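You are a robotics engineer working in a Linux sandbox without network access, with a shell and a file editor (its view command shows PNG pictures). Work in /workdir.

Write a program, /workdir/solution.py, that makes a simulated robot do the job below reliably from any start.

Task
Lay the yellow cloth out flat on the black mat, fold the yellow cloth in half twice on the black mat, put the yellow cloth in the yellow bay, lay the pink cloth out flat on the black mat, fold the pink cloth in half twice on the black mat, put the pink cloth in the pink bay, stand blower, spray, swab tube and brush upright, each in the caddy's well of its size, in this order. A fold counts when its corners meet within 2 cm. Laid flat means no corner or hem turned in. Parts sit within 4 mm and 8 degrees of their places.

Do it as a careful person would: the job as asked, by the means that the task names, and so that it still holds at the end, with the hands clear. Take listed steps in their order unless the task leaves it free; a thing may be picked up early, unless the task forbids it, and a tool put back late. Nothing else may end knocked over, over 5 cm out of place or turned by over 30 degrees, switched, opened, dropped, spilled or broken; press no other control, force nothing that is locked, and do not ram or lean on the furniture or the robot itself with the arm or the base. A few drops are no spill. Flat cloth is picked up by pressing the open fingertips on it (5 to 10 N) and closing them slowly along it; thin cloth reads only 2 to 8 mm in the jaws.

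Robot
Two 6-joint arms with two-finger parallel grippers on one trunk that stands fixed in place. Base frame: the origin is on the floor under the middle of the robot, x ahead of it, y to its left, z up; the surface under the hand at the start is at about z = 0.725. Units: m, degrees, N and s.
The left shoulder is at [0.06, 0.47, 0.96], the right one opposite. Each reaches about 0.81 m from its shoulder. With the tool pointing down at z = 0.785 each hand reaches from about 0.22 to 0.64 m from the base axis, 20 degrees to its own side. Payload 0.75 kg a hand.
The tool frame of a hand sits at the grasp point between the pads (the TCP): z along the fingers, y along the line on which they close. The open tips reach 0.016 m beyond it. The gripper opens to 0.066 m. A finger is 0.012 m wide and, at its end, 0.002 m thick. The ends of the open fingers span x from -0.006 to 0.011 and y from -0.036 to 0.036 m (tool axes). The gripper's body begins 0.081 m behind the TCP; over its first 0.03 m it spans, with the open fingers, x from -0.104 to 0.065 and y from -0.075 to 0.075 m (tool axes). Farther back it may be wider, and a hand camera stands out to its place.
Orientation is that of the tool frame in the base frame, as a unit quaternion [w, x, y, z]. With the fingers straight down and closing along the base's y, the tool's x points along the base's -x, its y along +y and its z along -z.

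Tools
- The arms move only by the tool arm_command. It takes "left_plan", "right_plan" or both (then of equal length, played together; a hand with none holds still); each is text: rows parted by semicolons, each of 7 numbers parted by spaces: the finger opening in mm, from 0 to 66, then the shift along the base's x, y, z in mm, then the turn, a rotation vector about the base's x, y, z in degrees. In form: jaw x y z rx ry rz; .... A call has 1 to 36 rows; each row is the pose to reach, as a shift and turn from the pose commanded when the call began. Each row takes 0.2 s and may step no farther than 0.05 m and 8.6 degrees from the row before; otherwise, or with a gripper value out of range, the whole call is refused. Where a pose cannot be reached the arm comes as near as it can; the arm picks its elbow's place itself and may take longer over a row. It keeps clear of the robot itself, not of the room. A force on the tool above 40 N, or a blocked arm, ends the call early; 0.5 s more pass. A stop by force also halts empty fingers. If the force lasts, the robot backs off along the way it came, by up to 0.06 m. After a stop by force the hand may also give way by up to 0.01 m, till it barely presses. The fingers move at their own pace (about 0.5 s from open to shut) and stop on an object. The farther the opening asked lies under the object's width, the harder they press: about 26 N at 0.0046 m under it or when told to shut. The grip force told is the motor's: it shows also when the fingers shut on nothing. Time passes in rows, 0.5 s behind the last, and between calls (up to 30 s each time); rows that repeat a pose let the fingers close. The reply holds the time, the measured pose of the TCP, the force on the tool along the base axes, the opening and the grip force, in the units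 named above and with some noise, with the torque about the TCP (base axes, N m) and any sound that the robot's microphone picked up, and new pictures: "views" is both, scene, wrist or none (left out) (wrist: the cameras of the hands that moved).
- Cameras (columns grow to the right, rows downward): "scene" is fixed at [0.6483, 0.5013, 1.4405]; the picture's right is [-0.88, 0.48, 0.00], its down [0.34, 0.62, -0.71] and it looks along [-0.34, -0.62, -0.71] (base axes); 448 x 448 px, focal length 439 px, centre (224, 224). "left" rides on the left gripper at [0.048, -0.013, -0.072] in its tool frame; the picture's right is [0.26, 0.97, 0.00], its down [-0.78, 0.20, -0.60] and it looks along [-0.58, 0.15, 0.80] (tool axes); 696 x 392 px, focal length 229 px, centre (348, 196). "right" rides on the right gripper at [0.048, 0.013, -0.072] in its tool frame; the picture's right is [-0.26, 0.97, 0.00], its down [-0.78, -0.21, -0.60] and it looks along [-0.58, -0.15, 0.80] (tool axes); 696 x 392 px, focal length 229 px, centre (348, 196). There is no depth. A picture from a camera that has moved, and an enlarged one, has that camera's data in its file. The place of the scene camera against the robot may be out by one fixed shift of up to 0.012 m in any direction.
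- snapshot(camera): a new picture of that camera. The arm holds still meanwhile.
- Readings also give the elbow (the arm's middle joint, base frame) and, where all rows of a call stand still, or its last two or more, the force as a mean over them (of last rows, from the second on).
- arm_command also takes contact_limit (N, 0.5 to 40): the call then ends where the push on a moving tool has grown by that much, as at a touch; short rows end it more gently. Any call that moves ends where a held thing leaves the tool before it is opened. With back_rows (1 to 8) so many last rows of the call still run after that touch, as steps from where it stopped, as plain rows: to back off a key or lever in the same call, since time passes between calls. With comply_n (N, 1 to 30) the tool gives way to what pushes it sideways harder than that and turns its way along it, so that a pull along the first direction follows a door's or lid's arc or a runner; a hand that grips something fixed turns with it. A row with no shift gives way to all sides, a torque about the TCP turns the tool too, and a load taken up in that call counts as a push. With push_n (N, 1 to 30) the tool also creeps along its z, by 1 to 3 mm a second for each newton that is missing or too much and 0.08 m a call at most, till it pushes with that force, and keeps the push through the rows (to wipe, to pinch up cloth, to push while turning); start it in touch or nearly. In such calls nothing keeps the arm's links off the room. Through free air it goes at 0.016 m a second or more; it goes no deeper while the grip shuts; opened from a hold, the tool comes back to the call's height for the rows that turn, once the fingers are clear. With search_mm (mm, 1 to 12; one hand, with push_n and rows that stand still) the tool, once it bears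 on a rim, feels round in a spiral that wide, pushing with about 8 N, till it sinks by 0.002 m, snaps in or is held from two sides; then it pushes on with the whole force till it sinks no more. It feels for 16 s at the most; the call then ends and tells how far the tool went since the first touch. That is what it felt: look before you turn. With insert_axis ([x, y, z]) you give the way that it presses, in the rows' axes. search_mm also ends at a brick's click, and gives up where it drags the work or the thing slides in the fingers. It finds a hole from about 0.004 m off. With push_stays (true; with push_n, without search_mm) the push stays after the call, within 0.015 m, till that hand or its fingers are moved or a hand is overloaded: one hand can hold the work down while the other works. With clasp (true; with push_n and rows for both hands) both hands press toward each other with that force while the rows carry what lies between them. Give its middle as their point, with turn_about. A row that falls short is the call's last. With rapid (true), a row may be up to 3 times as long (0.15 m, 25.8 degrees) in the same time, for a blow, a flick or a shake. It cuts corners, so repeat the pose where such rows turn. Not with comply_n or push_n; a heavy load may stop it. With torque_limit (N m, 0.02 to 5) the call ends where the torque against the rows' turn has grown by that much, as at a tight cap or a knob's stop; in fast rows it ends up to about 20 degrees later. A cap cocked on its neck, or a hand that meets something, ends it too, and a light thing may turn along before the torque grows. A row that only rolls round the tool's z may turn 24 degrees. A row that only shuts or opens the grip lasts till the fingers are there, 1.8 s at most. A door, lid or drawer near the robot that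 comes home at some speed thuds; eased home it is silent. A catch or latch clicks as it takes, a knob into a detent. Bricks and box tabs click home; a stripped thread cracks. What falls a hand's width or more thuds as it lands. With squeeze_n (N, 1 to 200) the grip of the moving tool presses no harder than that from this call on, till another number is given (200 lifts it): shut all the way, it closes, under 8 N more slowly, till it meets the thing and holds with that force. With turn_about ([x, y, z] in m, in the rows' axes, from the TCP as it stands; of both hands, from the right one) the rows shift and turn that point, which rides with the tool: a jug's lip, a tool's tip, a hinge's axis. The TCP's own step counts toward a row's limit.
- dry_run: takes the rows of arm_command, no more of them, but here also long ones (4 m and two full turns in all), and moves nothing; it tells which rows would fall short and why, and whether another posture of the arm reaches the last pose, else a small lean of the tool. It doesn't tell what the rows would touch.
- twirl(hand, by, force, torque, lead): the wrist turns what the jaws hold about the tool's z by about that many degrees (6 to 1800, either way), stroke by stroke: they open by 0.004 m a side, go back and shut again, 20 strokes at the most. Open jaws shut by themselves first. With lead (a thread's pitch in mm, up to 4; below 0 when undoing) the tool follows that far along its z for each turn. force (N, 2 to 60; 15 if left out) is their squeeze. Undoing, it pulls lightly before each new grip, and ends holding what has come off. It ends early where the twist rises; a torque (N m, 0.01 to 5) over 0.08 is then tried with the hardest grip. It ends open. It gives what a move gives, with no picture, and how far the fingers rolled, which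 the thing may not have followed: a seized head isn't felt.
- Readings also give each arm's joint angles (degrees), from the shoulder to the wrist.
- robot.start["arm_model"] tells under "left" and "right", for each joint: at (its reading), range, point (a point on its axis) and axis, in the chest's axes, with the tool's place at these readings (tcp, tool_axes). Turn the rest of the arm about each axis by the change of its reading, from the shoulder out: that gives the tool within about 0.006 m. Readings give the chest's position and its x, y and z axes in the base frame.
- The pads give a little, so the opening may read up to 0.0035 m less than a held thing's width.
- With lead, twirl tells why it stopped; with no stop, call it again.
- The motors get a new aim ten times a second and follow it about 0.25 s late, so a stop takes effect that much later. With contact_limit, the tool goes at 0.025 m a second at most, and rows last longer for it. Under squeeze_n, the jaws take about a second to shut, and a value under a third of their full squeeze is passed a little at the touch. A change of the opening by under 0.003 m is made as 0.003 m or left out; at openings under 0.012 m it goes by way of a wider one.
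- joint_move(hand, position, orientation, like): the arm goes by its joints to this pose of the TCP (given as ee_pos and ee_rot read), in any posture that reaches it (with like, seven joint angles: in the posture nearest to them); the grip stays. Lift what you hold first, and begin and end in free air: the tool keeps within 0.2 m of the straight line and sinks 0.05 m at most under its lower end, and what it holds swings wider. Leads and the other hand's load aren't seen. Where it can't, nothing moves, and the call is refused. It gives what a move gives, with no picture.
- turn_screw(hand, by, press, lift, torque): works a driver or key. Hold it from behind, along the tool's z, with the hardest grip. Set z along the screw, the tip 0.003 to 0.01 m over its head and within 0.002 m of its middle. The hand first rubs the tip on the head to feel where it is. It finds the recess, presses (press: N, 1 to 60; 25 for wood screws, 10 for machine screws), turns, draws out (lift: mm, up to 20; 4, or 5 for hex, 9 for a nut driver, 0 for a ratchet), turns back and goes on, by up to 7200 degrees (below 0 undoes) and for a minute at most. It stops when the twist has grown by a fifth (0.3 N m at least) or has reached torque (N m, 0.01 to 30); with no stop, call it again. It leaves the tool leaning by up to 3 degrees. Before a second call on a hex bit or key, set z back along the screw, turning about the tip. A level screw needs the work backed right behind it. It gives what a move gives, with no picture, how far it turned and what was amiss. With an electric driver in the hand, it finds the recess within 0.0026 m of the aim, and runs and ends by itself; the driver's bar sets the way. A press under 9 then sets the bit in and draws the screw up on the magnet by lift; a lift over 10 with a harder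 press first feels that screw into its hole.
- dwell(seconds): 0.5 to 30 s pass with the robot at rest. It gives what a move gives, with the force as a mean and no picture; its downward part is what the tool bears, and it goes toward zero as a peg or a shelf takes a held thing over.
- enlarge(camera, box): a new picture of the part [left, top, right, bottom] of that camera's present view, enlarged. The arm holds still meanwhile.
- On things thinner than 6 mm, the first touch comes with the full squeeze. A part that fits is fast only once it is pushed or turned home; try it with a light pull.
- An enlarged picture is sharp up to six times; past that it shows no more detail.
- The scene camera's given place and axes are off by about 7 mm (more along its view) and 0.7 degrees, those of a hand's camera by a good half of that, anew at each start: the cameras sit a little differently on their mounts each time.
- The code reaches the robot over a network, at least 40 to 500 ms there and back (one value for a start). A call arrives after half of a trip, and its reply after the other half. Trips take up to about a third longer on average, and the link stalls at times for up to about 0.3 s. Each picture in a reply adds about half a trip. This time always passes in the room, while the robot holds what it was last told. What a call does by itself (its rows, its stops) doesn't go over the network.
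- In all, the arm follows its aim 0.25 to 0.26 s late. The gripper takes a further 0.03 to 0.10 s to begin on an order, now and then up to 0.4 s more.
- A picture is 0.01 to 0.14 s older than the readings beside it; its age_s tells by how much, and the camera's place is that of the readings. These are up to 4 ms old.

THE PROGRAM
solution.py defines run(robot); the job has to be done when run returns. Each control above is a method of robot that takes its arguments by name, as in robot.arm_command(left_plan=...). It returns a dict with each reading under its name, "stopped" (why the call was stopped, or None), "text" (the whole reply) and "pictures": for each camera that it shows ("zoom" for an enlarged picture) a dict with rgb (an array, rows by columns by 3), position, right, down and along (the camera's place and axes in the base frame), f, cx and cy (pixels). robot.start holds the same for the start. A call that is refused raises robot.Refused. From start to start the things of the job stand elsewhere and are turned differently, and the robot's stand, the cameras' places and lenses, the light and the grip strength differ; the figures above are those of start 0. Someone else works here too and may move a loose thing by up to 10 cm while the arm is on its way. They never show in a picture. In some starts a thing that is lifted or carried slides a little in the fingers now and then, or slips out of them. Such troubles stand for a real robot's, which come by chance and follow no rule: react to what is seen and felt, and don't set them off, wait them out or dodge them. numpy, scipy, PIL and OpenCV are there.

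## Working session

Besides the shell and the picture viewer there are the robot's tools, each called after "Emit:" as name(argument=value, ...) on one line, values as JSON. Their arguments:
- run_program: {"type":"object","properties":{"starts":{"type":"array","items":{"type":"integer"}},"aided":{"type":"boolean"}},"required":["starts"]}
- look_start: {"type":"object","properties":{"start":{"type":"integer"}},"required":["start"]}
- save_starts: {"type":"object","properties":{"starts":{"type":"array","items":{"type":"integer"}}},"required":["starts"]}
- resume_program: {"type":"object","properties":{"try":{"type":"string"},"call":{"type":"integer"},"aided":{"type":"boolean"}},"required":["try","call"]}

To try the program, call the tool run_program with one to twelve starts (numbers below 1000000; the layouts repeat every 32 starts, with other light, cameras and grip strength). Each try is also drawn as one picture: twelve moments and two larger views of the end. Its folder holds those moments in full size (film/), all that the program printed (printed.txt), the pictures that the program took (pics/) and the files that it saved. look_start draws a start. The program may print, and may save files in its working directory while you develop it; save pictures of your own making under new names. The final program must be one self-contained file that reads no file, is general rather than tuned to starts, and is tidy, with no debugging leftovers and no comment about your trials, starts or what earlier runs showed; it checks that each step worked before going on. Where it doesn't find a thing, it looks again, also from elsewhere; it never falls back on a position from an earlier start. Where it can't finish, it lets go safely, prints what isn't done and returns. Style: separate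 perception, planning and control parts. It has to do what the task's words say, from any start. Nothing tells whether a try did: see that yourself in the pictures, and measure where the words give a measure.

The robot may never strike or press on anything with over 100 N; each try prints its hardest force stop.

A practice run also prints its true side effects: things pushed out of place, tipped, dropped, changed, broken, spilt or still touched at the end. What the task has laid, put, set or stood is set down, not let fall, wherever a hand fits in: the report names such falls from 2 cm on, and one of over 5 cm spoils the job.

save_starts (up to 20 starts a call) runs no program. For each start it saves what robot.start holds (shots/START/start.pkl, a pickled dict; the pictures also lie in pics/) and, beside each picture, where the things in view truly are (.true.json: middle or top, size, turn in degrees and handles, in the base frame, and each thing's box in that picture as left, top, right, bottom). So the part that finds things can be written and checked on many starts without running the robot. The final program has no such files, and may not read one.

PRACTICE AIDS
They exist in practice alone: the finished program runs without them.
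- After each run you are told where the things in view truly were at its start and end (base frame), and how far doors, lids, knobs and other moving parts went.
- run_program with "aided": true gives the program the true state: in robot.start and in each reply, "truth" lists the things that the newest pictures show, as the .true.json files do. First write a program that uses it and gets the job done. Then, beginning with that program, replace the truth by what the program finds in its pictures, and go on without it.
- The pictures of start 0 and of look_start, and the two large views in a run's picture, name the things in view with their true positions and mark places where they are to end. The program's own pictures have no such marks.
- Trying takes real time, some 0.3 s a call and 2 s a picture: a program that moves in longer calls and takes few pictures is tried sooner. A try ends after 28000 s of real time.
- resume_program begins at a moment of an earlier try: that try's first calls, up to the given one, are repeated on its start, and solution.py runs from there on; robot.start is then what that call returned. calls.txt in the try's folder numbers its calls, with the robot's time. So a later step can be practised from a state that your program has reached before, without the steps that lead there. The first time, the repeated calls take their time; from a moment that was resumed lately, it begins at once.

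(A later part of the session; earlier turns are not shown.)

Emit:
run_program(starts=[9,10,11,12,15,17], aided=true)

```text
start 9: the program ran to its end; ended at 485 s after 295 calls; force stops 1, the hardest at 44 N; side effects: none; picture: runs/049_start9/film.png
truly, at the start (base frame, m): yellow cloth middle [0.483, 0.14, 0.74], its own corners [[0.381, 0.099, 0.726], [0.451, 0.147, 0.726], [0.557, 0.076, 0.727], [0.478, 0.23, 0.727]], 29% lying open; black mat top [0.45, -0.1, 0.727], turned -90.0 degrees; yellow bay top [0.396, -0.37, 0.729], turned -90.0 degrees; pink cloth middle [0.42, 0.264, 0.741], its own corners [[0.429, 0.337, 0.726], [0.504, 0.282, 0.726], [0.403, 0.32, 0.729], [0.329, 0.294, 0.726]], 27% lying open; pink bay top [0.564, -0.37, 0.729], turned -90.0 degrees; air blower middle [0.419, -0.57, 0.777], turned 112.0 degrees; screen spray middle [0.324, -0.563, 0.777], turned 31.0 degrees; swab tube middle [0.695, -0.516, 0.764], turned -17.0 degrees; dusting brush middle [0.491, -0.55, 0.769], turned -118.0 degrees; cleaning caddy middle [0.48, -0.395, 0.739], turned -90.0 degrees
truly, at the end (base frame, m): yellow cloth middle [0.445, -0.077, 0.729], its own corners [[0.329, -0.212, 0.735], [0.576, -0.187, 0.742], [0.565, 0.055, 0.734], [0.327, 0.041, 0.728]], 98% lying open; black mat top [0.45, -0.1, 0.727], turned -90.0 degrees; yellow bay top [0.396, -0.37, 0.729], turned -90.0 degrees; pink cloth middle [0.42, 0.264, 0.741], its own corners [[0.429, 0.337, 0.726], [0.504, 0.282, 0.726], [0.403, 0.32, 0.729], [0.329, 0.294, 0.726]], 27% lying open; pink bay top [0.564, -0.37, 0.729], turned -90.0 degrees; air blower middle [0.419, -0.57, 0.777], turned 112.0 degrees; screen spray middle [0.324, -0.563, 0.777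], turned 31.0 degrees; swab tube middle [0.695, -0.516, 0.764], turned -17.0 degrees; dusting brush middle [0.491, -0.55, 0.769], turned -118.0 degrees; cleaning caddy middle [0.48, -0.395, 0.739], turned -90.0 degrees; array drive middle [0.365, 0.473, 0.783], turned -90.0 degrees; memory module middle [0.484, 0.459, 0.748], turned -90.0 degrees

start 10: the program ran to its end; ended at 511 s after 291 calls; force stops 2, the hardest at 50 N; side effects: none; picture: runs/049_start10/film.png
truly, at the start (base frame, m): yellow cloth middle [0.483, 0.14, 0.74], its own corners [[0.381, 0.099, 0.726], [0.451, 0.147, 0.726], [0.557, 0.076, 0.727], [0.478, 0.23, 0.727]], 29% lying open; black mat top [0.45, -0.1, 0.727], turned -90.0 degrees; yellow bay top [0.396, -0.37, 0.729], turned -90.0 degrees; pink cloth middle [0.42, 0.263, 0.741], its own corners [[0.429, 0.337, 0.726], [0.504, 0.282, 0.726], [0.403, 0.32, 0.729], [0.329, 0.294, 0.726]], 27% lying open; pink bay top [0.564, -0.37, 0.729], turned -90.0 degrees; air blower middle [0.367, -0.578, 0.777], turned 75.0 degrees; screen spray middle [0.456, -0.548, 0.777], turned 31.0 degrees; swab tube middle [0.639, -0.583, 0.764], turned 139.0 degrees; dusting brush middle [0.563, -0.541, 0.769], turned -112.0 degrees; cleaning caddy middle [0.48, -0.396, 0.739], turned -90.0 degrees
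truly, at the end (base frame, m): yellow cloth middle [0.507, 0.006, 0.728], its own corners [[0.378, -0.114, 0.728], [0.624, -0.127, 0.734], [0.638, 0.123, 0.734], [0.391, 0.136, 0.736]], 99% lying open; black mat top [0.45, -0.1, 0.727], turned -90.0 degrees; yellow bay top [0.396, -0.37, 0.729], turned -90.0 degrees; pink cloth middle [0.42, 0.263, 0.741], its own corners [[0.429, 0.337, 0.726], [0.504, 0.282, 0.726], [0.403, 0.32, 0.729], [0.329, 0.294, 0.726]], 27% lying open; pink bay top [0.564, -0.37, 0.729], turned -90.0 degrees; air blower middle [0.367, -0.578, 0.777], turned 75.0 degrees; screen spray middle [0.456, -0.548, 0.777], turned 31.0 degrees; swab tube middle [0.639, -0.583, 0.764], turned 139.0 degrees; dusting brush middle [0.563, -0.541, 0.769], turned -112.0 degrees; cleaning caddy middle [0.48, -0.396, 0.739], turned -90.0 degrees; cooling fan middle [0.562, 0.461, 0.763], turned -90.0 degrees; card rack middle [0.54, 0.5, 0.738], turned -90.0 degrees; controller card middle [0.518, 0.538, 0.76], turned -90.0 degrees; array drive middle [0.365, 0.473, 0.783], turned -90.0 degrees; array drive middle [0.365, 0.501, 0.783], turned -90.0 degrees; drive rack middle [0.365, 0.515, 0.74], turned -90.0 degrees

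start 11: the program ran to its end; ended at 506 s after 297 calls; force stops 0; side effects: none; picture: runs/049_start11/film.png
truly, at the start (base frame, m): yellow cloth middle [0.483, 0.14, 0.74], its own corners [[0.381, 0.099, 0.726], [0.451, 0.147, 0.726], [0.557, 0.076, 0.727], [0.478, 0.23, 0.727]], 29% lying open; black mat top [0.45, -0.1, 0.727], turned -90.0 degrees; yellow bay top [0.396, -0.37, 0.729], turned -90.0 degrees; pink cloth middle [0.42, 0.263, 0.741], its own corners [[0.429, 0.337, 0.726], [0.504, 0.282, 0.726], [0.403, 0.32, 0.729], [0.329, 0.294, 0.726]], 27% lying open; pink bay top [0.564, -0.37, 0.729], turned -90.0 degrees; air blower middle [0.614, -0.567, 0.777], turned -119.0 degrees; screen spray middle [0.35, -0.553, 0.777], turned -146.0 degrees; swab tube middle [0.298, -0.563, 0.764], turned 87.0 degrees; dusting brush middle [0.409, -0.559, 0.769], turned -85.0 degrees; cleaning caddy middle [0.48, -0.396, 0.739], turned -90.0 degrees
truly, at the end (base frame, m): yellow cloth middle [0.458, -0.089, 0.729], its own corners [[0.33, -0.212, 0.73], [0.58, -0.218, 0.733], [0.588, 0.028, 0.728], [0.34, 0.042, 0.731]], 98% lying open; black mat top [0.45, -0.1, 0.727], turned -90.0 degrees; yellow bay top [0.396, -0.37, 0.729], turned -90.0 degrees; pink cloth middle [0.42, 0.263, 0.741], its own corners [[0.429, 0.337, 0.726], [0.504, 0.282, 0.726], [0.403, 0.32, 0.729], [0.329, 0.294, 0.726]], 27% lying open; pink bay top [0.564, -0.37, 0.729], turned -90.0 degrees; air blower middle [0.614, -0.567, 0.777], turned -119.0 degrees; screen spray middle [0.35, -0.553, 0.777], turned -146.0 degrees; dusting brush middle [0.409, -0.559, 0.769], turned -85.0 degrees; cleaning caddy middle [0.48, -0.396, 0.739], turned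 -90.0 degrees; array drive middle [0.365, 0.473, 0.783], turned -90.0 degrees; memory module middle [0.484, 0.459, 0.748], turned -90.0 degrees; boot stick middle [0.52, 0.458, 0.753], turned -90.0 degrees; array drive middle [0.365, 0.501, 0.783], turned -90.0 degrees; cooling fan middle [0.562, 0.461, 0.763], turned -90.0 degrees; drive rack middle [0.365, 0.515, 0.74], turned -90.0 degrees

start 12: the program ran to its end; ended at 571 s after 290 calls; force stops 1, the hardest at 44 N; side effects: none; picture: runs/049_start12/film.png
truly, at the start (base frame, m): yellow cloth middle [0.483, 0.14, 0.74], its own corners [[0.381, 0.099, 0.726], [0.451, 0.147, 0.726], [0.557, 0.076, 0.727], [0.478, 0.23, 0.727]], 29% lying open; black mat top [0.45, -0.1, 0.727], turned -90.0 degrees; yellow bay top [0.396, -0.37, 0.729], turned -90.0 degrees; pink cloth middle [0.42, 0.263, 0.741], its own corners [[0.429, 0.337, 0.726], [0.504, 0.282, 0.726], [0.403, 0.32, 0.729], [0.329, 0.294, 0.726]], 27% lying open; pink bay top [0.564, -0.37, 0.729], turned -90.0 degrees; air blower middle [0.34, -0.567, 0.777], turned -23.0 degrees; screen spray middle [0.666, -0.569, 0.777], turned -28.0 degrees; swab tube middle [0.572, -0.577, 0.764], turned 156.0 degrees; dusting brush middle [0.455, -0.54, 0.769], turned -109.0 degrees; cleaning caddy middle [0.48, -0.396, 0.739], turned -90.0 degrees
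truly, at the end (base frame, m): yellow cloth middle [0.515, -0.018, 0.728], its own corners [[0.644, -0.132, 0.726], [0.617, 0.094, 0.735], [0.384, 0.106, 0.726], [0.399, -0.141, 0.735]], 98% lying open; black mat top [0.45, -0.1, 0.727], turned -90.0 degrees; yellow bay top [0.396, -0.37, 0.729], turned -90.0 degrees; pink cloth middle [0.42, 0.263, 0.741], its own corners [[0.429, 0.337, 0.726], [0.507, 0.282, 0.726], [0.403, 0.32, 0.729], [0.329, 0.294, 0.726]], 27% lying open; pink bay top [0.564, -0.37, 0.729], turned -90.0 degrees; air blower middle [0.34, -0.567, 0.777], turned -23.0 degrees; screen spray middle [0.666, -0.569, 0.777], turned -28.0 degrees; swab tube middle [0.572, -0.577, 0.764], turned 156.0 degrees; dusting brush middle [0.455, -0.54, 0.769], turned -109.0 degrees; cleaning caddy middle [0.48, -0.396, 0.739], turned -90.0 degrees; card rack middle [0.54, 0.5, 0.738], turned -90.0 degrees

start 15: the program ran to its end; ended at 627 s after 299 calls; force stops 0; side effects: none; picture: runs/049_start15/film.png
truly, at the start (base frame, m): yellow cloth middle [0.483, 0.14, 0.74], its own corners [[0.381, 0.099, 0.726], [0.451, 0.147, 0.726], [0.557, 0.076, 0.727], [0.478, 0.23, 0.727]], 29% lying open; black mat top [0.45, -0.1, 0.727], turned -90.0 degrees; yellow bay top [0.396, -0.37, 0.729], turned -90.0 degrees; pink cloth middle [0.42, 0.264, 0.741], its own corners [[0.429, 0.337, 0.726], [0.504, 0.282, 0.726], [0.403, 0.32, 0.729], [0.329, 0.294, 0.726]], 27% lying open; pink bay top [0.564, -0.37, 0.729], turned -90.0 degrees; air blower middle [0.307, -0.555, 0.777], turned 134.0 degrees; screen spray middle [0.415, -0.555, 0.777], turned -82.0 degrees; swab tube middle [0.683, -0.561, 0.764], turned -157.0 degrees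; dusting brush middle [0.538, -0.546, 0.769], turned -123.0 degrees
truly, at the end (base frame, m): yellow cloth middle [0.439, -0.1, 0.73], its own corners [[0.328, 0.041, 0.735], [0.565, 0.008, 0.729], [0.551, -0.239, 0.731], [0.341, -0.203, 0.732]], 96% lying open; black mat top [0.45, -0.1, 0.727], turned -90.0 degrees; yellow bay top [0.396, -0.37, 0.729], turned -90.0 degrees; pink cloth middle [0.42, 0.263, 0.74], its own corners [[0.429, 0.337, 0.726], [0.504, 0.282, 0.726], [0.403, 0.319, 0.729], [0.327, 0.291, 0.726]], 27% lying open; pink bay top [0.564, -0.37, 0.729], turned -90.0 degrees; air blower middle [0.307, -0.555, 0.777], turned 134.0 degrees; screen spray middle [0.415, -0.555, 0.777], turned -82.0 degrees; swab tube middle [0.683, -0.561, 0.764], turned -157.0 degrees; dusting brush middle [0.538, -0.546, 0.769], turned -123.0 degrees; cleaning caddy middle [0.48, -0.395, 0.739], turned -90.0 degrees; array drive middle [0.365, 0.473, 0.783], turned -90.0 degrees; array drive middle [0.365, 0.501, 0.783], turned -90.0 degrees; memory module middle [0.484, 0.459, 0.748], turned -90.0 degrees

start 17: the program ran to its end; ended at 526 s after 291 calls; force stops 2, the hardest at 44 N; side effects: none; picture: runs/049_start17/film.png
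truly, at the start (base frame, m): yellow cloth middle [0.483, 0.14, 0.74], its own corners [[0.381, 0.099, 0.726], [0.451, 0.147, 0.726], [0.557, 0.076, 0.727], [0.478, 0.23, 0.727]], 29% lying open; black mat top [0.45, -0.1, 0.727], turned -90.0 degrees; yellow bay top [0.396, -0.37, 0.729], turned -90.0 degrees; pink cloth middle [0.42, 0.263, 0.741], its own corners [[0.429, 0.337, 0.726], [0.504, 0.282, 0.726], [0.403, 0.32, 0.729], [0.329, 0.294, 0.726]], 27% lying open; pink bay top [0.564, -0.37, 0.729], turned -90.0 degrees; air blower middle [0.327, -0.517, 0.777], turned -91.0 degrees; screen spray middle [0.348, -0.588, 0.777], turned -5.0 degrees; swab tube middle [0.54, -0.575, 0.764], turned 122.0 degrees; dusting brush middle [0.411, -0.581, 0.769], turned -123.0 degrees; cleaning caddy middle [0.48, -0.396, 0.739], turned -90.0 degrees
truly, at the end (base frame, m): yellow cloth middle [0.497, 0.002, 0.729], its own corners [[0.623, -0.127, 0.726], [0.626, 0.126, 0.731], [0.374, 0.127, 0.732], [0.376, -0.114, 0.739]], 98% lying open; black mat top [0.45, -0.1, 0.727], turned -90.0 degrees; yellow bay top [0.396, -0.37, 0.729], turned -90.0 degrees; pink cloth middle [0.42, 0.263, 0.741], its own corners [[0.429, 0.337, 0.726], [0.504, 0.282, 0.726], [0.403, 0.32, 0.729], [0.329, 0.294, 0.726]], 27% lying open; pink bay top [0.564, -0.37, 0.729], turned -90.0 degrees; air blower middle [0.327, -0.517, 0.777], turned -91.0 degrees; screen spray middle [0.348, -0.588, 0.777], turned -5.0 degrees; swab tube middle [0.54, -0.575, 0.764], turned 122.0 degrees; dusting brush middle [0.411, -0.581, 0.769], turned -123.0 degrees; cleaning caddy middle [0.48, -0.396, 0.739], turned -90.0 degrees
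```

```bash
cd /workdir; for r in runs/049*; do echo $r; grep -h -E "LAY|STOP|SET DOWN|RECOVER|taut neat|MISSED" $r/dbg.txt | sed -e 's/taut neat \(True\|False\).*/\1/' -e 's/\.[0-9]\([],]\)/\1/g' | cut -c1-150 | grep -v "\] True$"; done; python3 dev/gr.py 049 miss; cat dev/seq.py
```

```text
runs/049_start10
[63 105s] False
[82 145s] False
[108 194s] LAY B True [257, 257, 255, 255] [2, 3, 3, 7] ([248, 252, 252, 254, 350, 361], 0.98, 0.738)
[118 211s] MISSED ['left']
[145 259s] LAY C True [247, 260, 259, 253] [6, 1, 8, 2] ([233, 249, 249, 254, 344, 352], 0.97, 0.742)
[155 276s] STOP stopped in row 3 (left hand): the held thing left the tool; the commanded pose is now the measured one time: 276.5
[155 276s] MISSED ['left']
[166 296s] MISSED ['right']
[181 320s] STOP stopped in row 4 (right hand): the force on the tool passed its limit at 44 N (the readings are from after the stop); the commanded po
[195 350s] LAY A False [257, 260, 255, 255] [14, 2, 14, 2] ([236, 245, 248, 248, 340, 351], 0.98, 0.74)
[205 366s] MISSED ['left']
[231 411s] LAY B False [253, 262, 256, 254] [13, 2, 12, 1] ([232, 249, 251, 252, 342, 353], 0.98, 0.741)
[243 431s] MISSED ['left']
[259 456s] STOP stopped in row 5 (right hand): the force on the tool passed its limit at 50 N (the readings are from after the stop); the commanded po
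[271 478s] LAY C False [247, 262, 257, 248] [11, 3, 13, 1] ([215, 240, 248, 248, 325, 347], 0.96, 0.742)
[287 502s] False
runs/049_start11
[65 104s] False
[86 139s] False
[113 188s] LAY C True [256, 257, 261, 256] [3, 3, 4, 7] ([251, 256, 257, 258, 359, 364], 1, 0.734)
[126 208s] False
[151 255s] LAY A True [258, 259, 258, 256] [1, 4, 2, 4] ([248, 254, 256, 258, 359, 359], 1, 0.739)
[161 270s] MISSED ['left', 'right']
[185 314s] LAY B True [260, 258, 258, 257] [3, 1, 5, 2] ([248, 252, 254, 257, 357, 358], 1, 0.735)
[199 336s] STOP stopped in row 2 (left hand): the held thing left the tool; the commanded pose is now the measured one time: 335.9
[199 336s] False
[221 372s] False
[248 422s] LAY C True [260, 257, 256, 257] [6, 3, 7, 3] ([248, 256, 256, 257, 359, 360], 1, 0.734)
[262 443s] False
[287 489s] LAY A False [259, 258, 256, 256] [9, 4, 10, 0] ([246, 254, 255, 255, 355, 359], 1, 0.737)
[295 503s] MISSED ['left']
runs/049_start12
[53 103s] MISSED ['left']
[76 146s] False
[97 188s] False
[119 231s] False
[138 269s] False
[157 307s] False
[177 347s] False
[197 386s] False
[212 417s] STOP stopped in row 6 (left hand): the force on the tool passed its limit at 44 N (the readings are from after the stop); the commanded pos
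[217 425s] False
[243 480s] LAY A False [257, 257, 259, 257] [12, 1, 17, 2] ([229, 237, 247, 252, 320, 361], 1, 0.738)
[254 501s] STOP stopped in row 3 (left hand): the held thing left the tool; the commanded pose is now the measured one time: 501.0
[254 501s] MISSED ['left']
[268 527s] MISSED ['right']
[286 561s] False
runs/049_start15
[66 131s] False
[88 180s] False
[108 223s] False
[126 262s] False
[153 321s] LAY A False [255, 256, 257, 258] [9, 1, 12, 3] ([233, 244, 249, 251, 335, 355], 0.97, 0.742)
[163 341s] MISSED ['left']
[179 373s] False
[205 429s] LAY B False [255, 258, 256, 256] [10, 1, 12, 3] ([233, 241, 246, 247, 335, 349], 0.98, 0.742)
[221 460s] False
[236 492s] MISSED ['left']
[253 527s] False
[280 585s] LAY C False [259, 258, 259, 257] [11, 4, 16, 4] ([242, 248, 248, 249, 334, 364], 0.99, 0.739)
runs/049_start17
[65 112s] False
[85 154s] False
[110 203s] LAY C True [254, 257, 256, 256] [3, 4, 5, 5] ([250, 252, 254, 255, 353, 362], 1, 0.738)
[124 226s] False
[141 258s] STOP stopped in row 3 (right hand): the held thing left the tool; the commanded pose is now the measured one time: 258.2
[141 258s] MISSED ['right']
[161 291s] False
[190 345s] LAY A True [257, 258, 257, 253] [1, 3, 2, 4] ([253, 255, 256, 257, 359, 363], 1, 0.734)
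[201 363s] MISSED ['left', 'right']
[225 407s] LAY B True [252, 258, 259, 251] [4, 2, 5, 1] ([249, 250, 251, 255, 355, 356], 0.98, 0.738)
[236 426s] MISSED ['right']
[251 451s] STOP stopped in row 4 (right hand): the force on the tool passed its limit at 44 N (the readings are from after the stop); the commanded po
[253 458s] STOP stopped in row 3 (left hand): the held thing left the tool; the commanded pose is now the measured one time: 457.9
[253 458s] MISSED ['left']
[264 478s] STOP stopped in row 6 (right hand): the force on the tool passed its limit at 40 N (the readings are from after the stop); the commanded po
[271 488s] False
[289 522s] MISSED ['left', 'right']
runs/049_start9
[66 101s] False
[86 139s] False
[115 189s] LAY A True [254, 256, 259, 256] [1, 3, 1, 4] ([251, 255, 256, 257, 357, 364], 0.99, 0.736)
[129 211s] False
[147 241s] STOP stopped in row 3 (right hand): the held thing left the tool; the commanded pose is now the measured one time: 241.2
[147 241s] MISSED ['right']
[161 263s] MISSED ['left']
[175 285s] MISSED ['left']
[196 318s] False
[221 364s] LAY B False [258, 259, 253, 254] [11, 2, 13, 6] ([231, 250, 251, 251, 342, 354], 0.98, 0.744)
[231 379s] MISSED ['left']
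[244 399s] STOP stopped in row 5 (right hand): the force on the tool passed its limit at 44 N (the readings are from after the stop); the commanded po
[256 420s] LAY C False [261, 257, 250, 258] [10, 1, 12, 8] ([237, 238, 254, 255, 334, 360], 0.98, 0.746)
[271 442s] False
t10 108 spread F l yaw -46 lean 29    tip [566, 32, 734] Fz  5.7> 7.5 err [2, -5, 6] w 0.0 None
t10 159 spread F r yaw 44 lean 8      tip [554, -209, 731] Fz  6.1> 8.6 err [8, -5, 2] w 0.0 None
t10 195 spread F l yaw -59 lean 33    tip [566, 28, 735] Fz  5.5> 5.3 err [13, 5, 7] w 0.0 None
t10 231 spread F l yaw -52 lean 29    tip [559, 30, 734] Fz  6.2> 6.6 err [13, 5, 6] w 0.0 None
t11 151 spread F l yaw -52 lean 37    tip [582, 24, 737] Fz  5.2> 4.5 err [9, 2, 8] w 0.0 None
t11 151 spread F r yaw 43 lean 9      tip [334, 33, 728] Fz  6.0> 8.0 err [-4, 4, 0] w 0.0 None
t11 287 spread T l yaw -92 lean 14    tip [341, 23, 733] Fz  5.9> 6.6 err [3, -10, 4] w 6.0 0.0
t12  44 drag    l yaw -20 lean 8     tip [490, 220, 726] Fz  6.5> 6.7 err [2, -4, 0] w 0.0 None
t12 258 spread F r yaw 47 lean 11     tip [586, -202, 731] Fz  5.8> 7.3 err [8, -8, 3] w 0.0 None
t15 153 spread F l yaw -49 lean 29    tip [566, 33, 734] Fz  6.0> 5.3 err [11, 2, 6] w 0.0 None
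t15 227 spread F l yaw -41 lean 29    tip [616, 109, 732] Fz  5.5> 7.0 err [10, 1, 6] w 0.0 None
t17 190 spread F l yaw -45 lean 29    tip [578, 50, 732] Fz  6.0> 7.8 err [10, 5, 4] w 0.0 None
t17 190 spread F r yaw 47 lean 11     tip [584, -193, 731] Fz  5.6> 6.4 err [7, -6, 3] w 0.0 None
t17 225 spread F r yaw 45 lean 9      tip [332, 42, 729] Fz  6.8> 8.2 err [-1, 7, 2] w 0.0 None
t17 279 spread F l yaw -48 lean 25    tip [377, -104, 733] Fz  6.1> 6.3 err [-4, -9, 5] w 0.0 None
t17 279 spread F r yaw 45 lean 29     tip [613, -112, 732] Fz  6.1> 5.7 err [9, -4, 8] w 0.0 None
rt9 151 spread F l yaw -39 lean 21    tip [602, 122, 732] Fz  5.9> 6.6 err [7, 1, 6] w 0.0 None
rt9 165 spread F l yaw -40 lean 32    tip [402, -119, 734] Fz  7.4> 5.4 err [0, -6, 7] w 0.0 None
rt9 221 spread F l yaw -41 lean 25    tip [561, 50, 732] Fz  5.9> 3.6 err [2, -7, 6] w 0.0 None
136 of 155
"""seq.py size cols imgpat RUN... : pictures of each run in sequence, wrapped"""
import cv2,glob,numpy as np,sys,re
H=int(sys.argv[1]); cols=int(sys.argv[2]); rows=[]
for n in sys.argv[4:]:
  for r in sorted(glob.glob(f'/workdir/runs/{n}*')):
    ims=[]
    for f in sorted(glob.glob(r+'/d/*.png')):
        if not re.search(sys.argv[3],f.split('/')[-1]): continue
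        im=cv2.imread(f); m=min(im.shape[:2]); im=im[(im.shape[0]-m)//2:,(im.shape[1]-m)//2:][:m,:m]; im=cv2.resize(im,(H,H),interpolation=cv2.INTER_AREA)
        cv2.putText(im,r.split('start')[-1]+' '+f.split('/')[-1][:-4],(2,11),0,0.4,(255,255,0),1); ims.append(im)
    if len(ims)<=cols//2: rows+=ims
    else:
        while len(rows)%cols: rows.append(np.zeros((H,H,3),np.uint8))
        rows+=ims
while len(rows)%cols: rows.append(np.zeros((H,H,3),np.uint8))
cv2.imwrite('/workdir/view/a.png',np.vstack([np.hstack(rows[i:i+cols]) for i in range(0,len(rows),cols)]))
```

```bash
cd /workdir; python3 dev/seq.py 300 5 'lay[ABC]' 049
```

```text
(no output)
```

View /workdir/view/a.png

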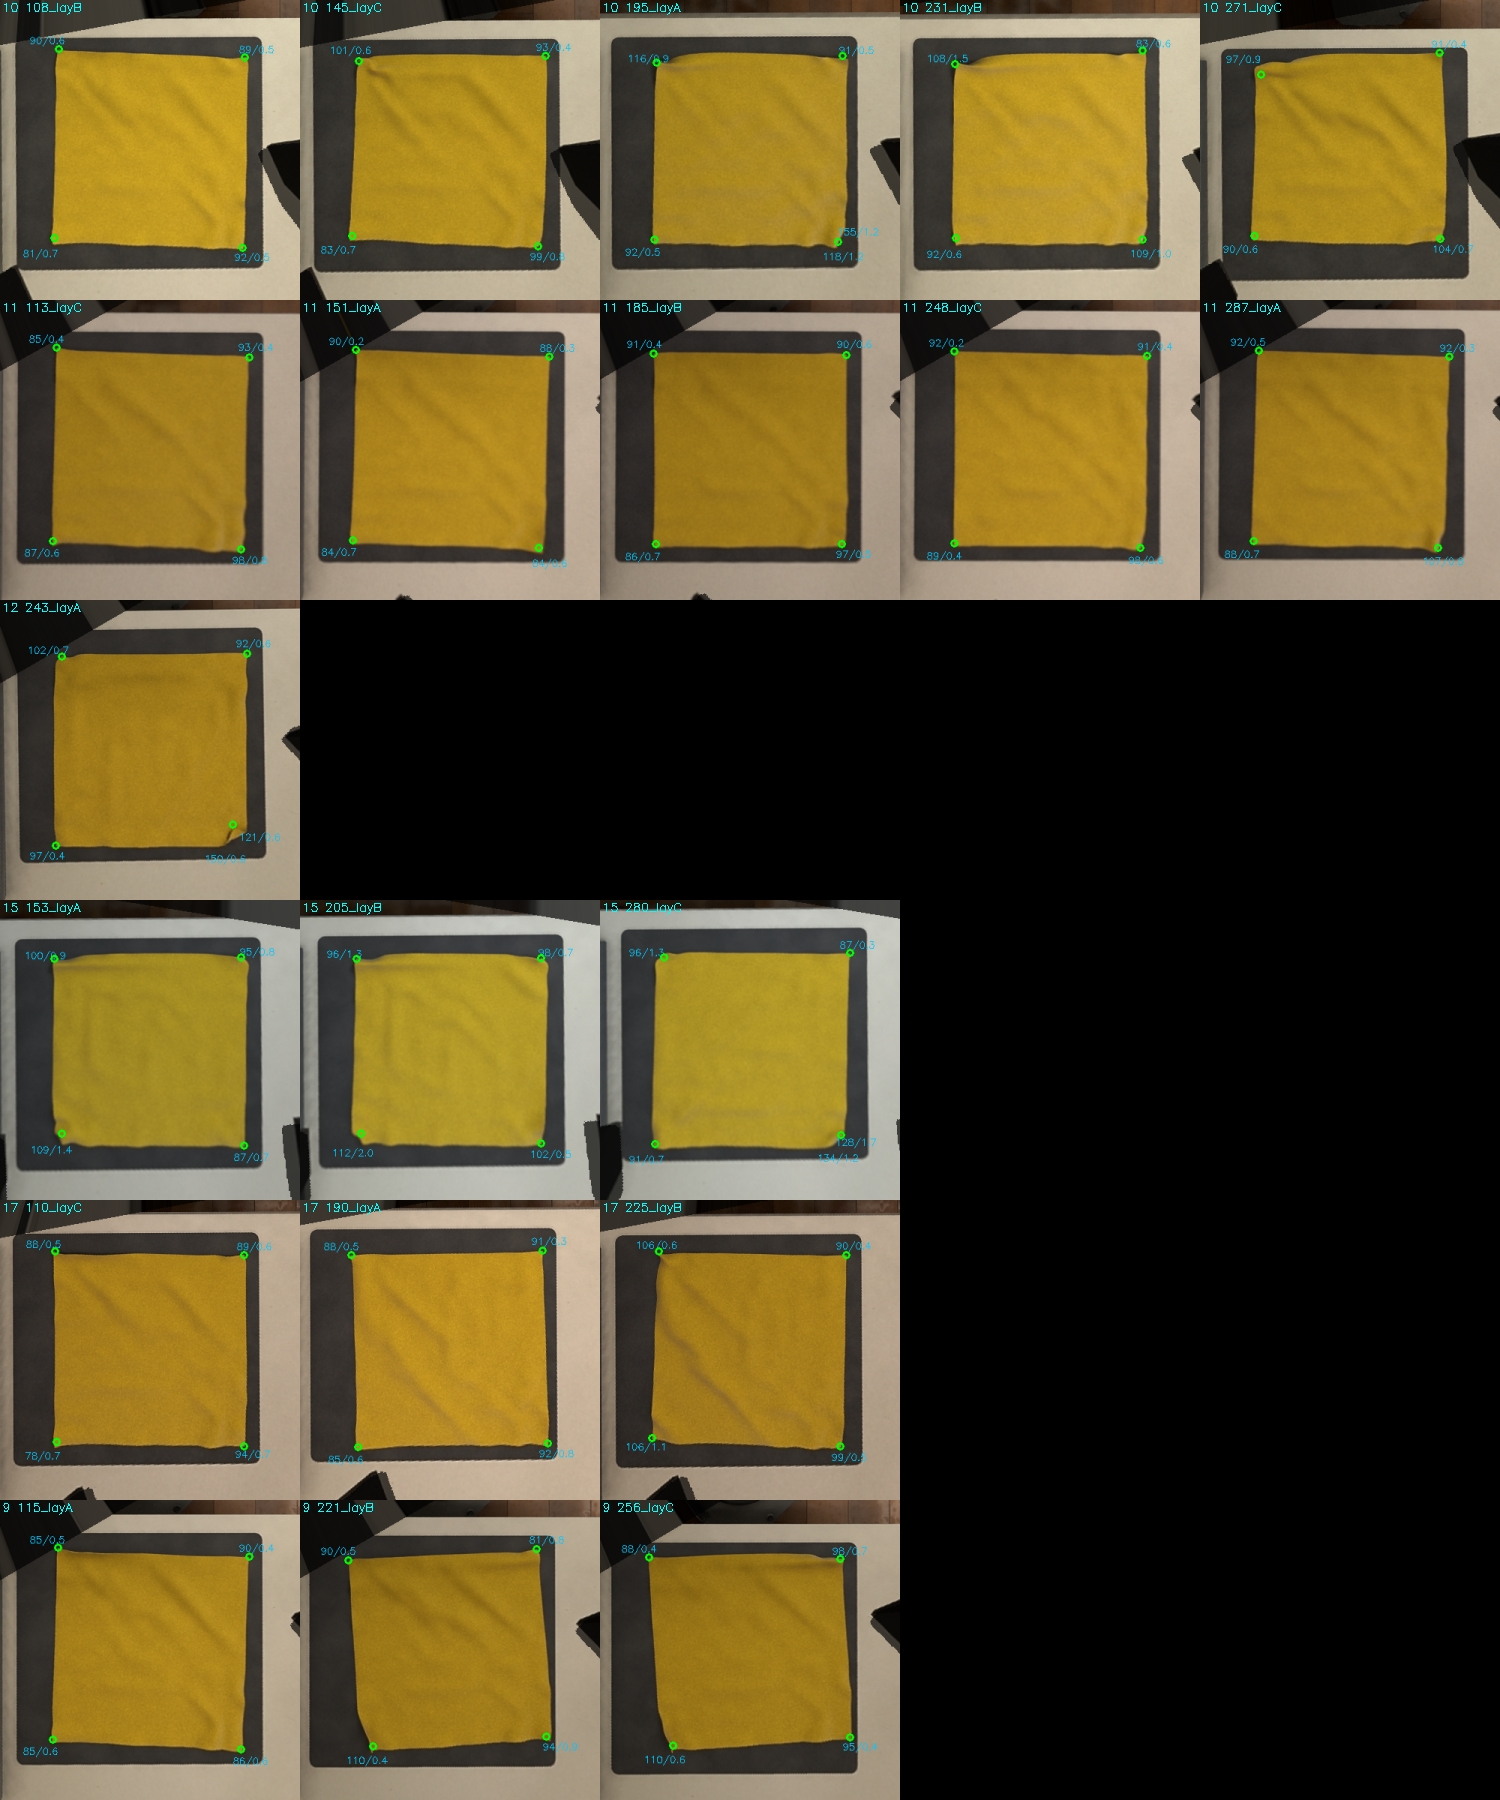

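```bash
cd /workdir; python3 - <<'E'
import cv2,glob,numpy as np
rows=[]
for s,n in ((11,3),(9,3),(10,3),(17,3),(15,6),(12,10)):
    fs=[f for f in sorted(glob.glob(f'runs/049_start{s}/d/*.png')) if 'spread' in f or 'drag' in f][:n]
    for f in fs:
        im=cv2.resize(cv2.imread(f),(250,250),interpolation=cv2.INTER_AREA); cv2.putText(im,f'{s} '+f.split('/')[-1][:-4],(2,11),0,0.4,(255,255,0),1); rows.append(im)
while len(rows)%6: rows.append(rows[0]*0)
cv2.imwrite('view/a.png',np.vstack([np.hstack(rows[i:i+6]) for i in range(0,len(rows),6)]))
E
grep -h -E "spread merit|taut neat" runs/049_start12/dbg.txt runs/049_start15/dbg.txt | head -28 | cut -c1-110 | sed -e "s/\], \[[^]]*\]//g" | paste - - | cut -c1-170
```

```text
[57 111s] spread merit 0.62 [np.float64(0.74), np.float64(0.34)] hem False	[76 146s] taut neat False {'left': ([358, 148, 1037, 2.4), 'right': ([354, -148, 1035], [1.
[82 160s] spread merit 1.72 [np.float64(1.5), np.float64(0.47)] hem False	[97 188s] taut neat False {'left': ([360, 94, 1038, 1.8), 'right': ([361, -99, 1033], [-1
[103 201s] spread merit 1.67 [np.float64(1.25), np.float64(0.55)] hem False	[119 231s] taut neat False {'left': ([360, 108, 1031, 1.8), 'right': ([362, -109, 1029], [
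[125 244s] spread merit 2.76 [np.float64(1.2), np.float64(1.57)] hem False	[138 269s] taut neat False {'left': ([356, 115, 1031, 0.9), 'right': ([353, -116, 1032], [
[144 282s] spread merit 2.62 [np.float64(1.27), np.float64(1.39)] hem False	[157 307s] taut neat False {'left': ([356, 112, 1032, 1.8), 'right': ([354, -112, 1033], [
[163 321s] spread merit 2.32 [np.float64(1.26), np.float64(1.2)] hem False	[177 347s] taut neat False {'left': ([356, 113, 1034, 2.1), 'right': ([355, -114, 1032], [
[183 361s] spread merit 2.47 [np.float64(1.19), np.float64(1.29)] hem False	[197 386s] taut neat False {'left': ([354, 119, 1034, 2.1), 'right': ([357, -124, 1036], [
[203 399s] spread merit 2.17 [np.float64(0.88), np.float64(1.4)] hem False	[217 425s] taut neat False {'left': ([354, 106, 1027, 2.4), 'right': ([360, -109, 1026], [2
[223 438s] spread merit 2.52 [np.float64(1.58), np.float64(1.0)] hem True	[236 463s] taut neat True {'left': ([357, 113, 1028, 1.8), 'right': ([357, -115, 1030], [
[243 480s] spread merit 2.35 [np.float64(1.28), np.float64(1.14)] hem True	[258 508s] spread merit 2.13 [np.float64(0.91), np.float64(1.34)] hem False
[272 535s] spread merit 1.75 [np.float64(0.85), np.float64(0.99)] hem False	[286 561s] taut neat False {'left': ([353, 106, 1037, 1.8), 'right': ([357, -109, 1031], [
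[44 90s] spread merit 0.88 [np.float64(0.66), np.float64(0.64)] hem False	[66 131s] taut neat False {'left': ([364, 181, 1038, 3.0), 'right': ([362, -176, 1038], [2.
[74 150s] spread merit 1.65 [np.float64(1.61), np.float64(0.64)] hem False	[88 180s] taut neat False {'left': ([354, 58, 1026, 2.2), 'right': ([355, -55, 1034], [-2
[94 194s] spread merit 2.19 [np.float64(0.91), np.float64(1.57)] hem False	[108 223s] taut neat False {'left': ([360, 94, 1037, 3.6), 'right': ([358, -92, 1034], [1.8
```

View /workdir/view/a.png

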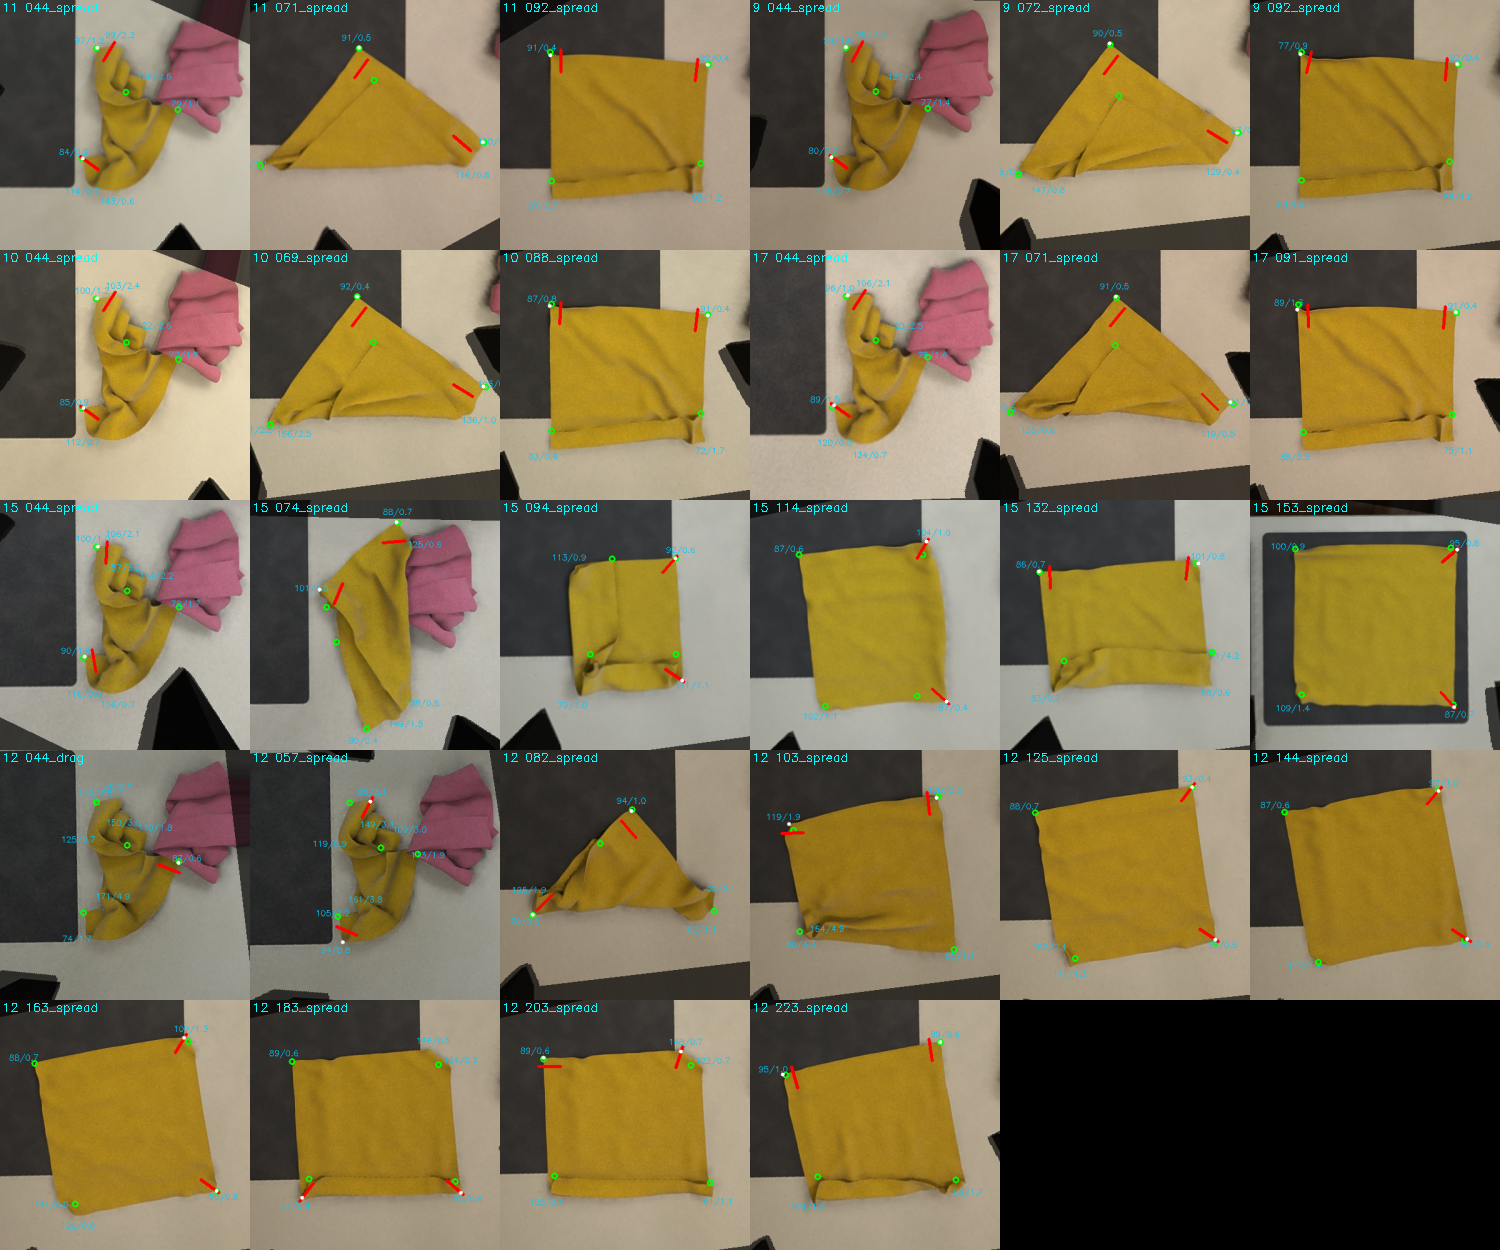

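```bash
cd /workdir; for r in 10 12 17 9; do grep -h -B3 -A1 "passed its limit" runs/049_start$r/dbg.txt | cut -c1-170 | sed -e 's/(the readings.*//'; done; grep -h tauten runs/049_start11/dbg.txt | head -16 | cut -d' ' -f1,4- | paste - - - -
```

```text
[170 303s] spread merit 1.91 [np.float64(0.93), np.float64(1.08)] hem True
[170 303s] spread {'left': 'yaw -97 lean 14', 'right': 'yaw 99 lean 14'}
[180 319s] pressed {'left': ([328, 16, 732], [-0.3, 1.5, 5.8], 35.5), 'right': ([323, -193, 733], [-1.7, -4.2, 6.3], 36.2)}
[181 320s] STOP stopped in row 4 (right hand): the force on the tool passed its limit at 44 N 
left_ee_pos: [0.3299, 0.0092, 0.7457]
--
[247 437s] spread merit 2.33 [np.float64(1.24), np.float64(1.2)] hem True
[247 437s] spread {'left': 'yaw -86 lean 8', 'right': 'yaw 94 lean 14'}
[258 454s] pressed {'left': ([320, 29, 730], [-2.2, 5.5, 7.0], 36.2), 'right': ([335, -195, 734], [-2.1, -3.5, 7.3], 36.2)}
[259 456s] STOP stopped in row 5 (right hand): the force on the tool passed its limit at 50 N 
left_ee_pos: [0.3313, 0.0172, 0.745]
[203 399s] spread merit 2.17 [np.float64(0.88), np.float64(1.4)] hem False
[203 399s] spread {'left': 'yaw -108 lean 8', 'right': 'yaw 1 lean 8'}
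[211 415s] pressed {'left': ([423, 75, 727], [-3.1, 4.8, 5.4], 36.3), 'right': ([438, -133, 729], [-2.0, -2.0, 6.2], 36.0)}
[212 417s] STOP stopped in row 6 (left hand): the force on the tool passed its limit at 44 N 
left_ee_pos: [0.4299, 0.0596, 0.7446]
[240 433s] spread merit 1.99 [np.float64(0.98), np.float64(1.07)] hem True
[240 433s] spread {'left': 'yaw -92 lean 14', 'right': 'yaw 94 lean 14'}
[250 449s] pressed {'left': ([340, 25, 731], [-2.2, 4.8, 5.6], 36.2), 'right': ([331, -181, 732], [-1.9, -4.6, 5.4], 36.2)}
[251 451s] STOP stopped in row 4 (right hand): the force on the tool passed its limit at 44 N 
left_ee_pos: [0.3492, 0.0254, 0.7499]
--
[257 465s] spread merit 1.75 [np.float64(0.67), np.float64(1.15)] hem True
[257 465s] spread {'left': 'yaw -97 lean 8', 'right': 'yaw 87 lean 14'}
[263 476s] pressed {'left': ([344, 23, 729], [-0.9, 3.9, 5.9], 36.0), 'right': ([323, -186, 732], [-2.1, -4.5, 5.8], 36.0)}
[264 478s] STOP stopped in row 6 (right hand): the force on the tool passed its limit at 40 N 
left_ee_pos: [0.3548, 0.0176, 0.7468]
[235 386s] spread merit 2.50 [np.float64(1.22), np.float64(1.28)] hem True
[235 386s] spread {'left': 'yaw -86 lean 8', 'right': 'yaw 91 lean 14'}
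[243 398s] pressed {'left': ([334, 36, 730], [-3.4, 7.0, 7.4], 36.0), 'right': ([343, -187, 732], [-2.5, -4.5, 6.0], 36.0)}
[244 399s] STOP stopped in row 5 (right hand): the force on the tool passed its limit at 44 N 
left_ee_pos: [0.345, 0.0291, 0.7439]
[56 [194.0, 177.6, 20.1] 10.5	[57 [216.0, 199.7, 22.1] 8.1	[58 [238.0, 221.5, 21.8] 8.3	[59 [260.0, 243.9, 22.4] 7.0
[60 [282.0, 265.9, 21.9] 6.3	[61 [304.0, 286.8, 20.9] 6.0	[62 [326.0, 307.0, 20.2] 7.2	[63 [348.0, 325.2, 18.2] 8.4
[64 [370.0, 340.5, 15.3] 12.7	[65 [392.0, 350.3, 9.7] 19.7	[85 [219.7, 200.3, 9.2] -0.2	[86 [241.7, 203.8, 3.5] 26.8
[103 [236.3, 223.7, 15.9] -3.1	[104 [258.3, 228.4, 4.7] 6.1	[125 [236.3, 224.5, 20.1] 8.3	[126 [258.3, 233.2, 8.7] 13.3
```

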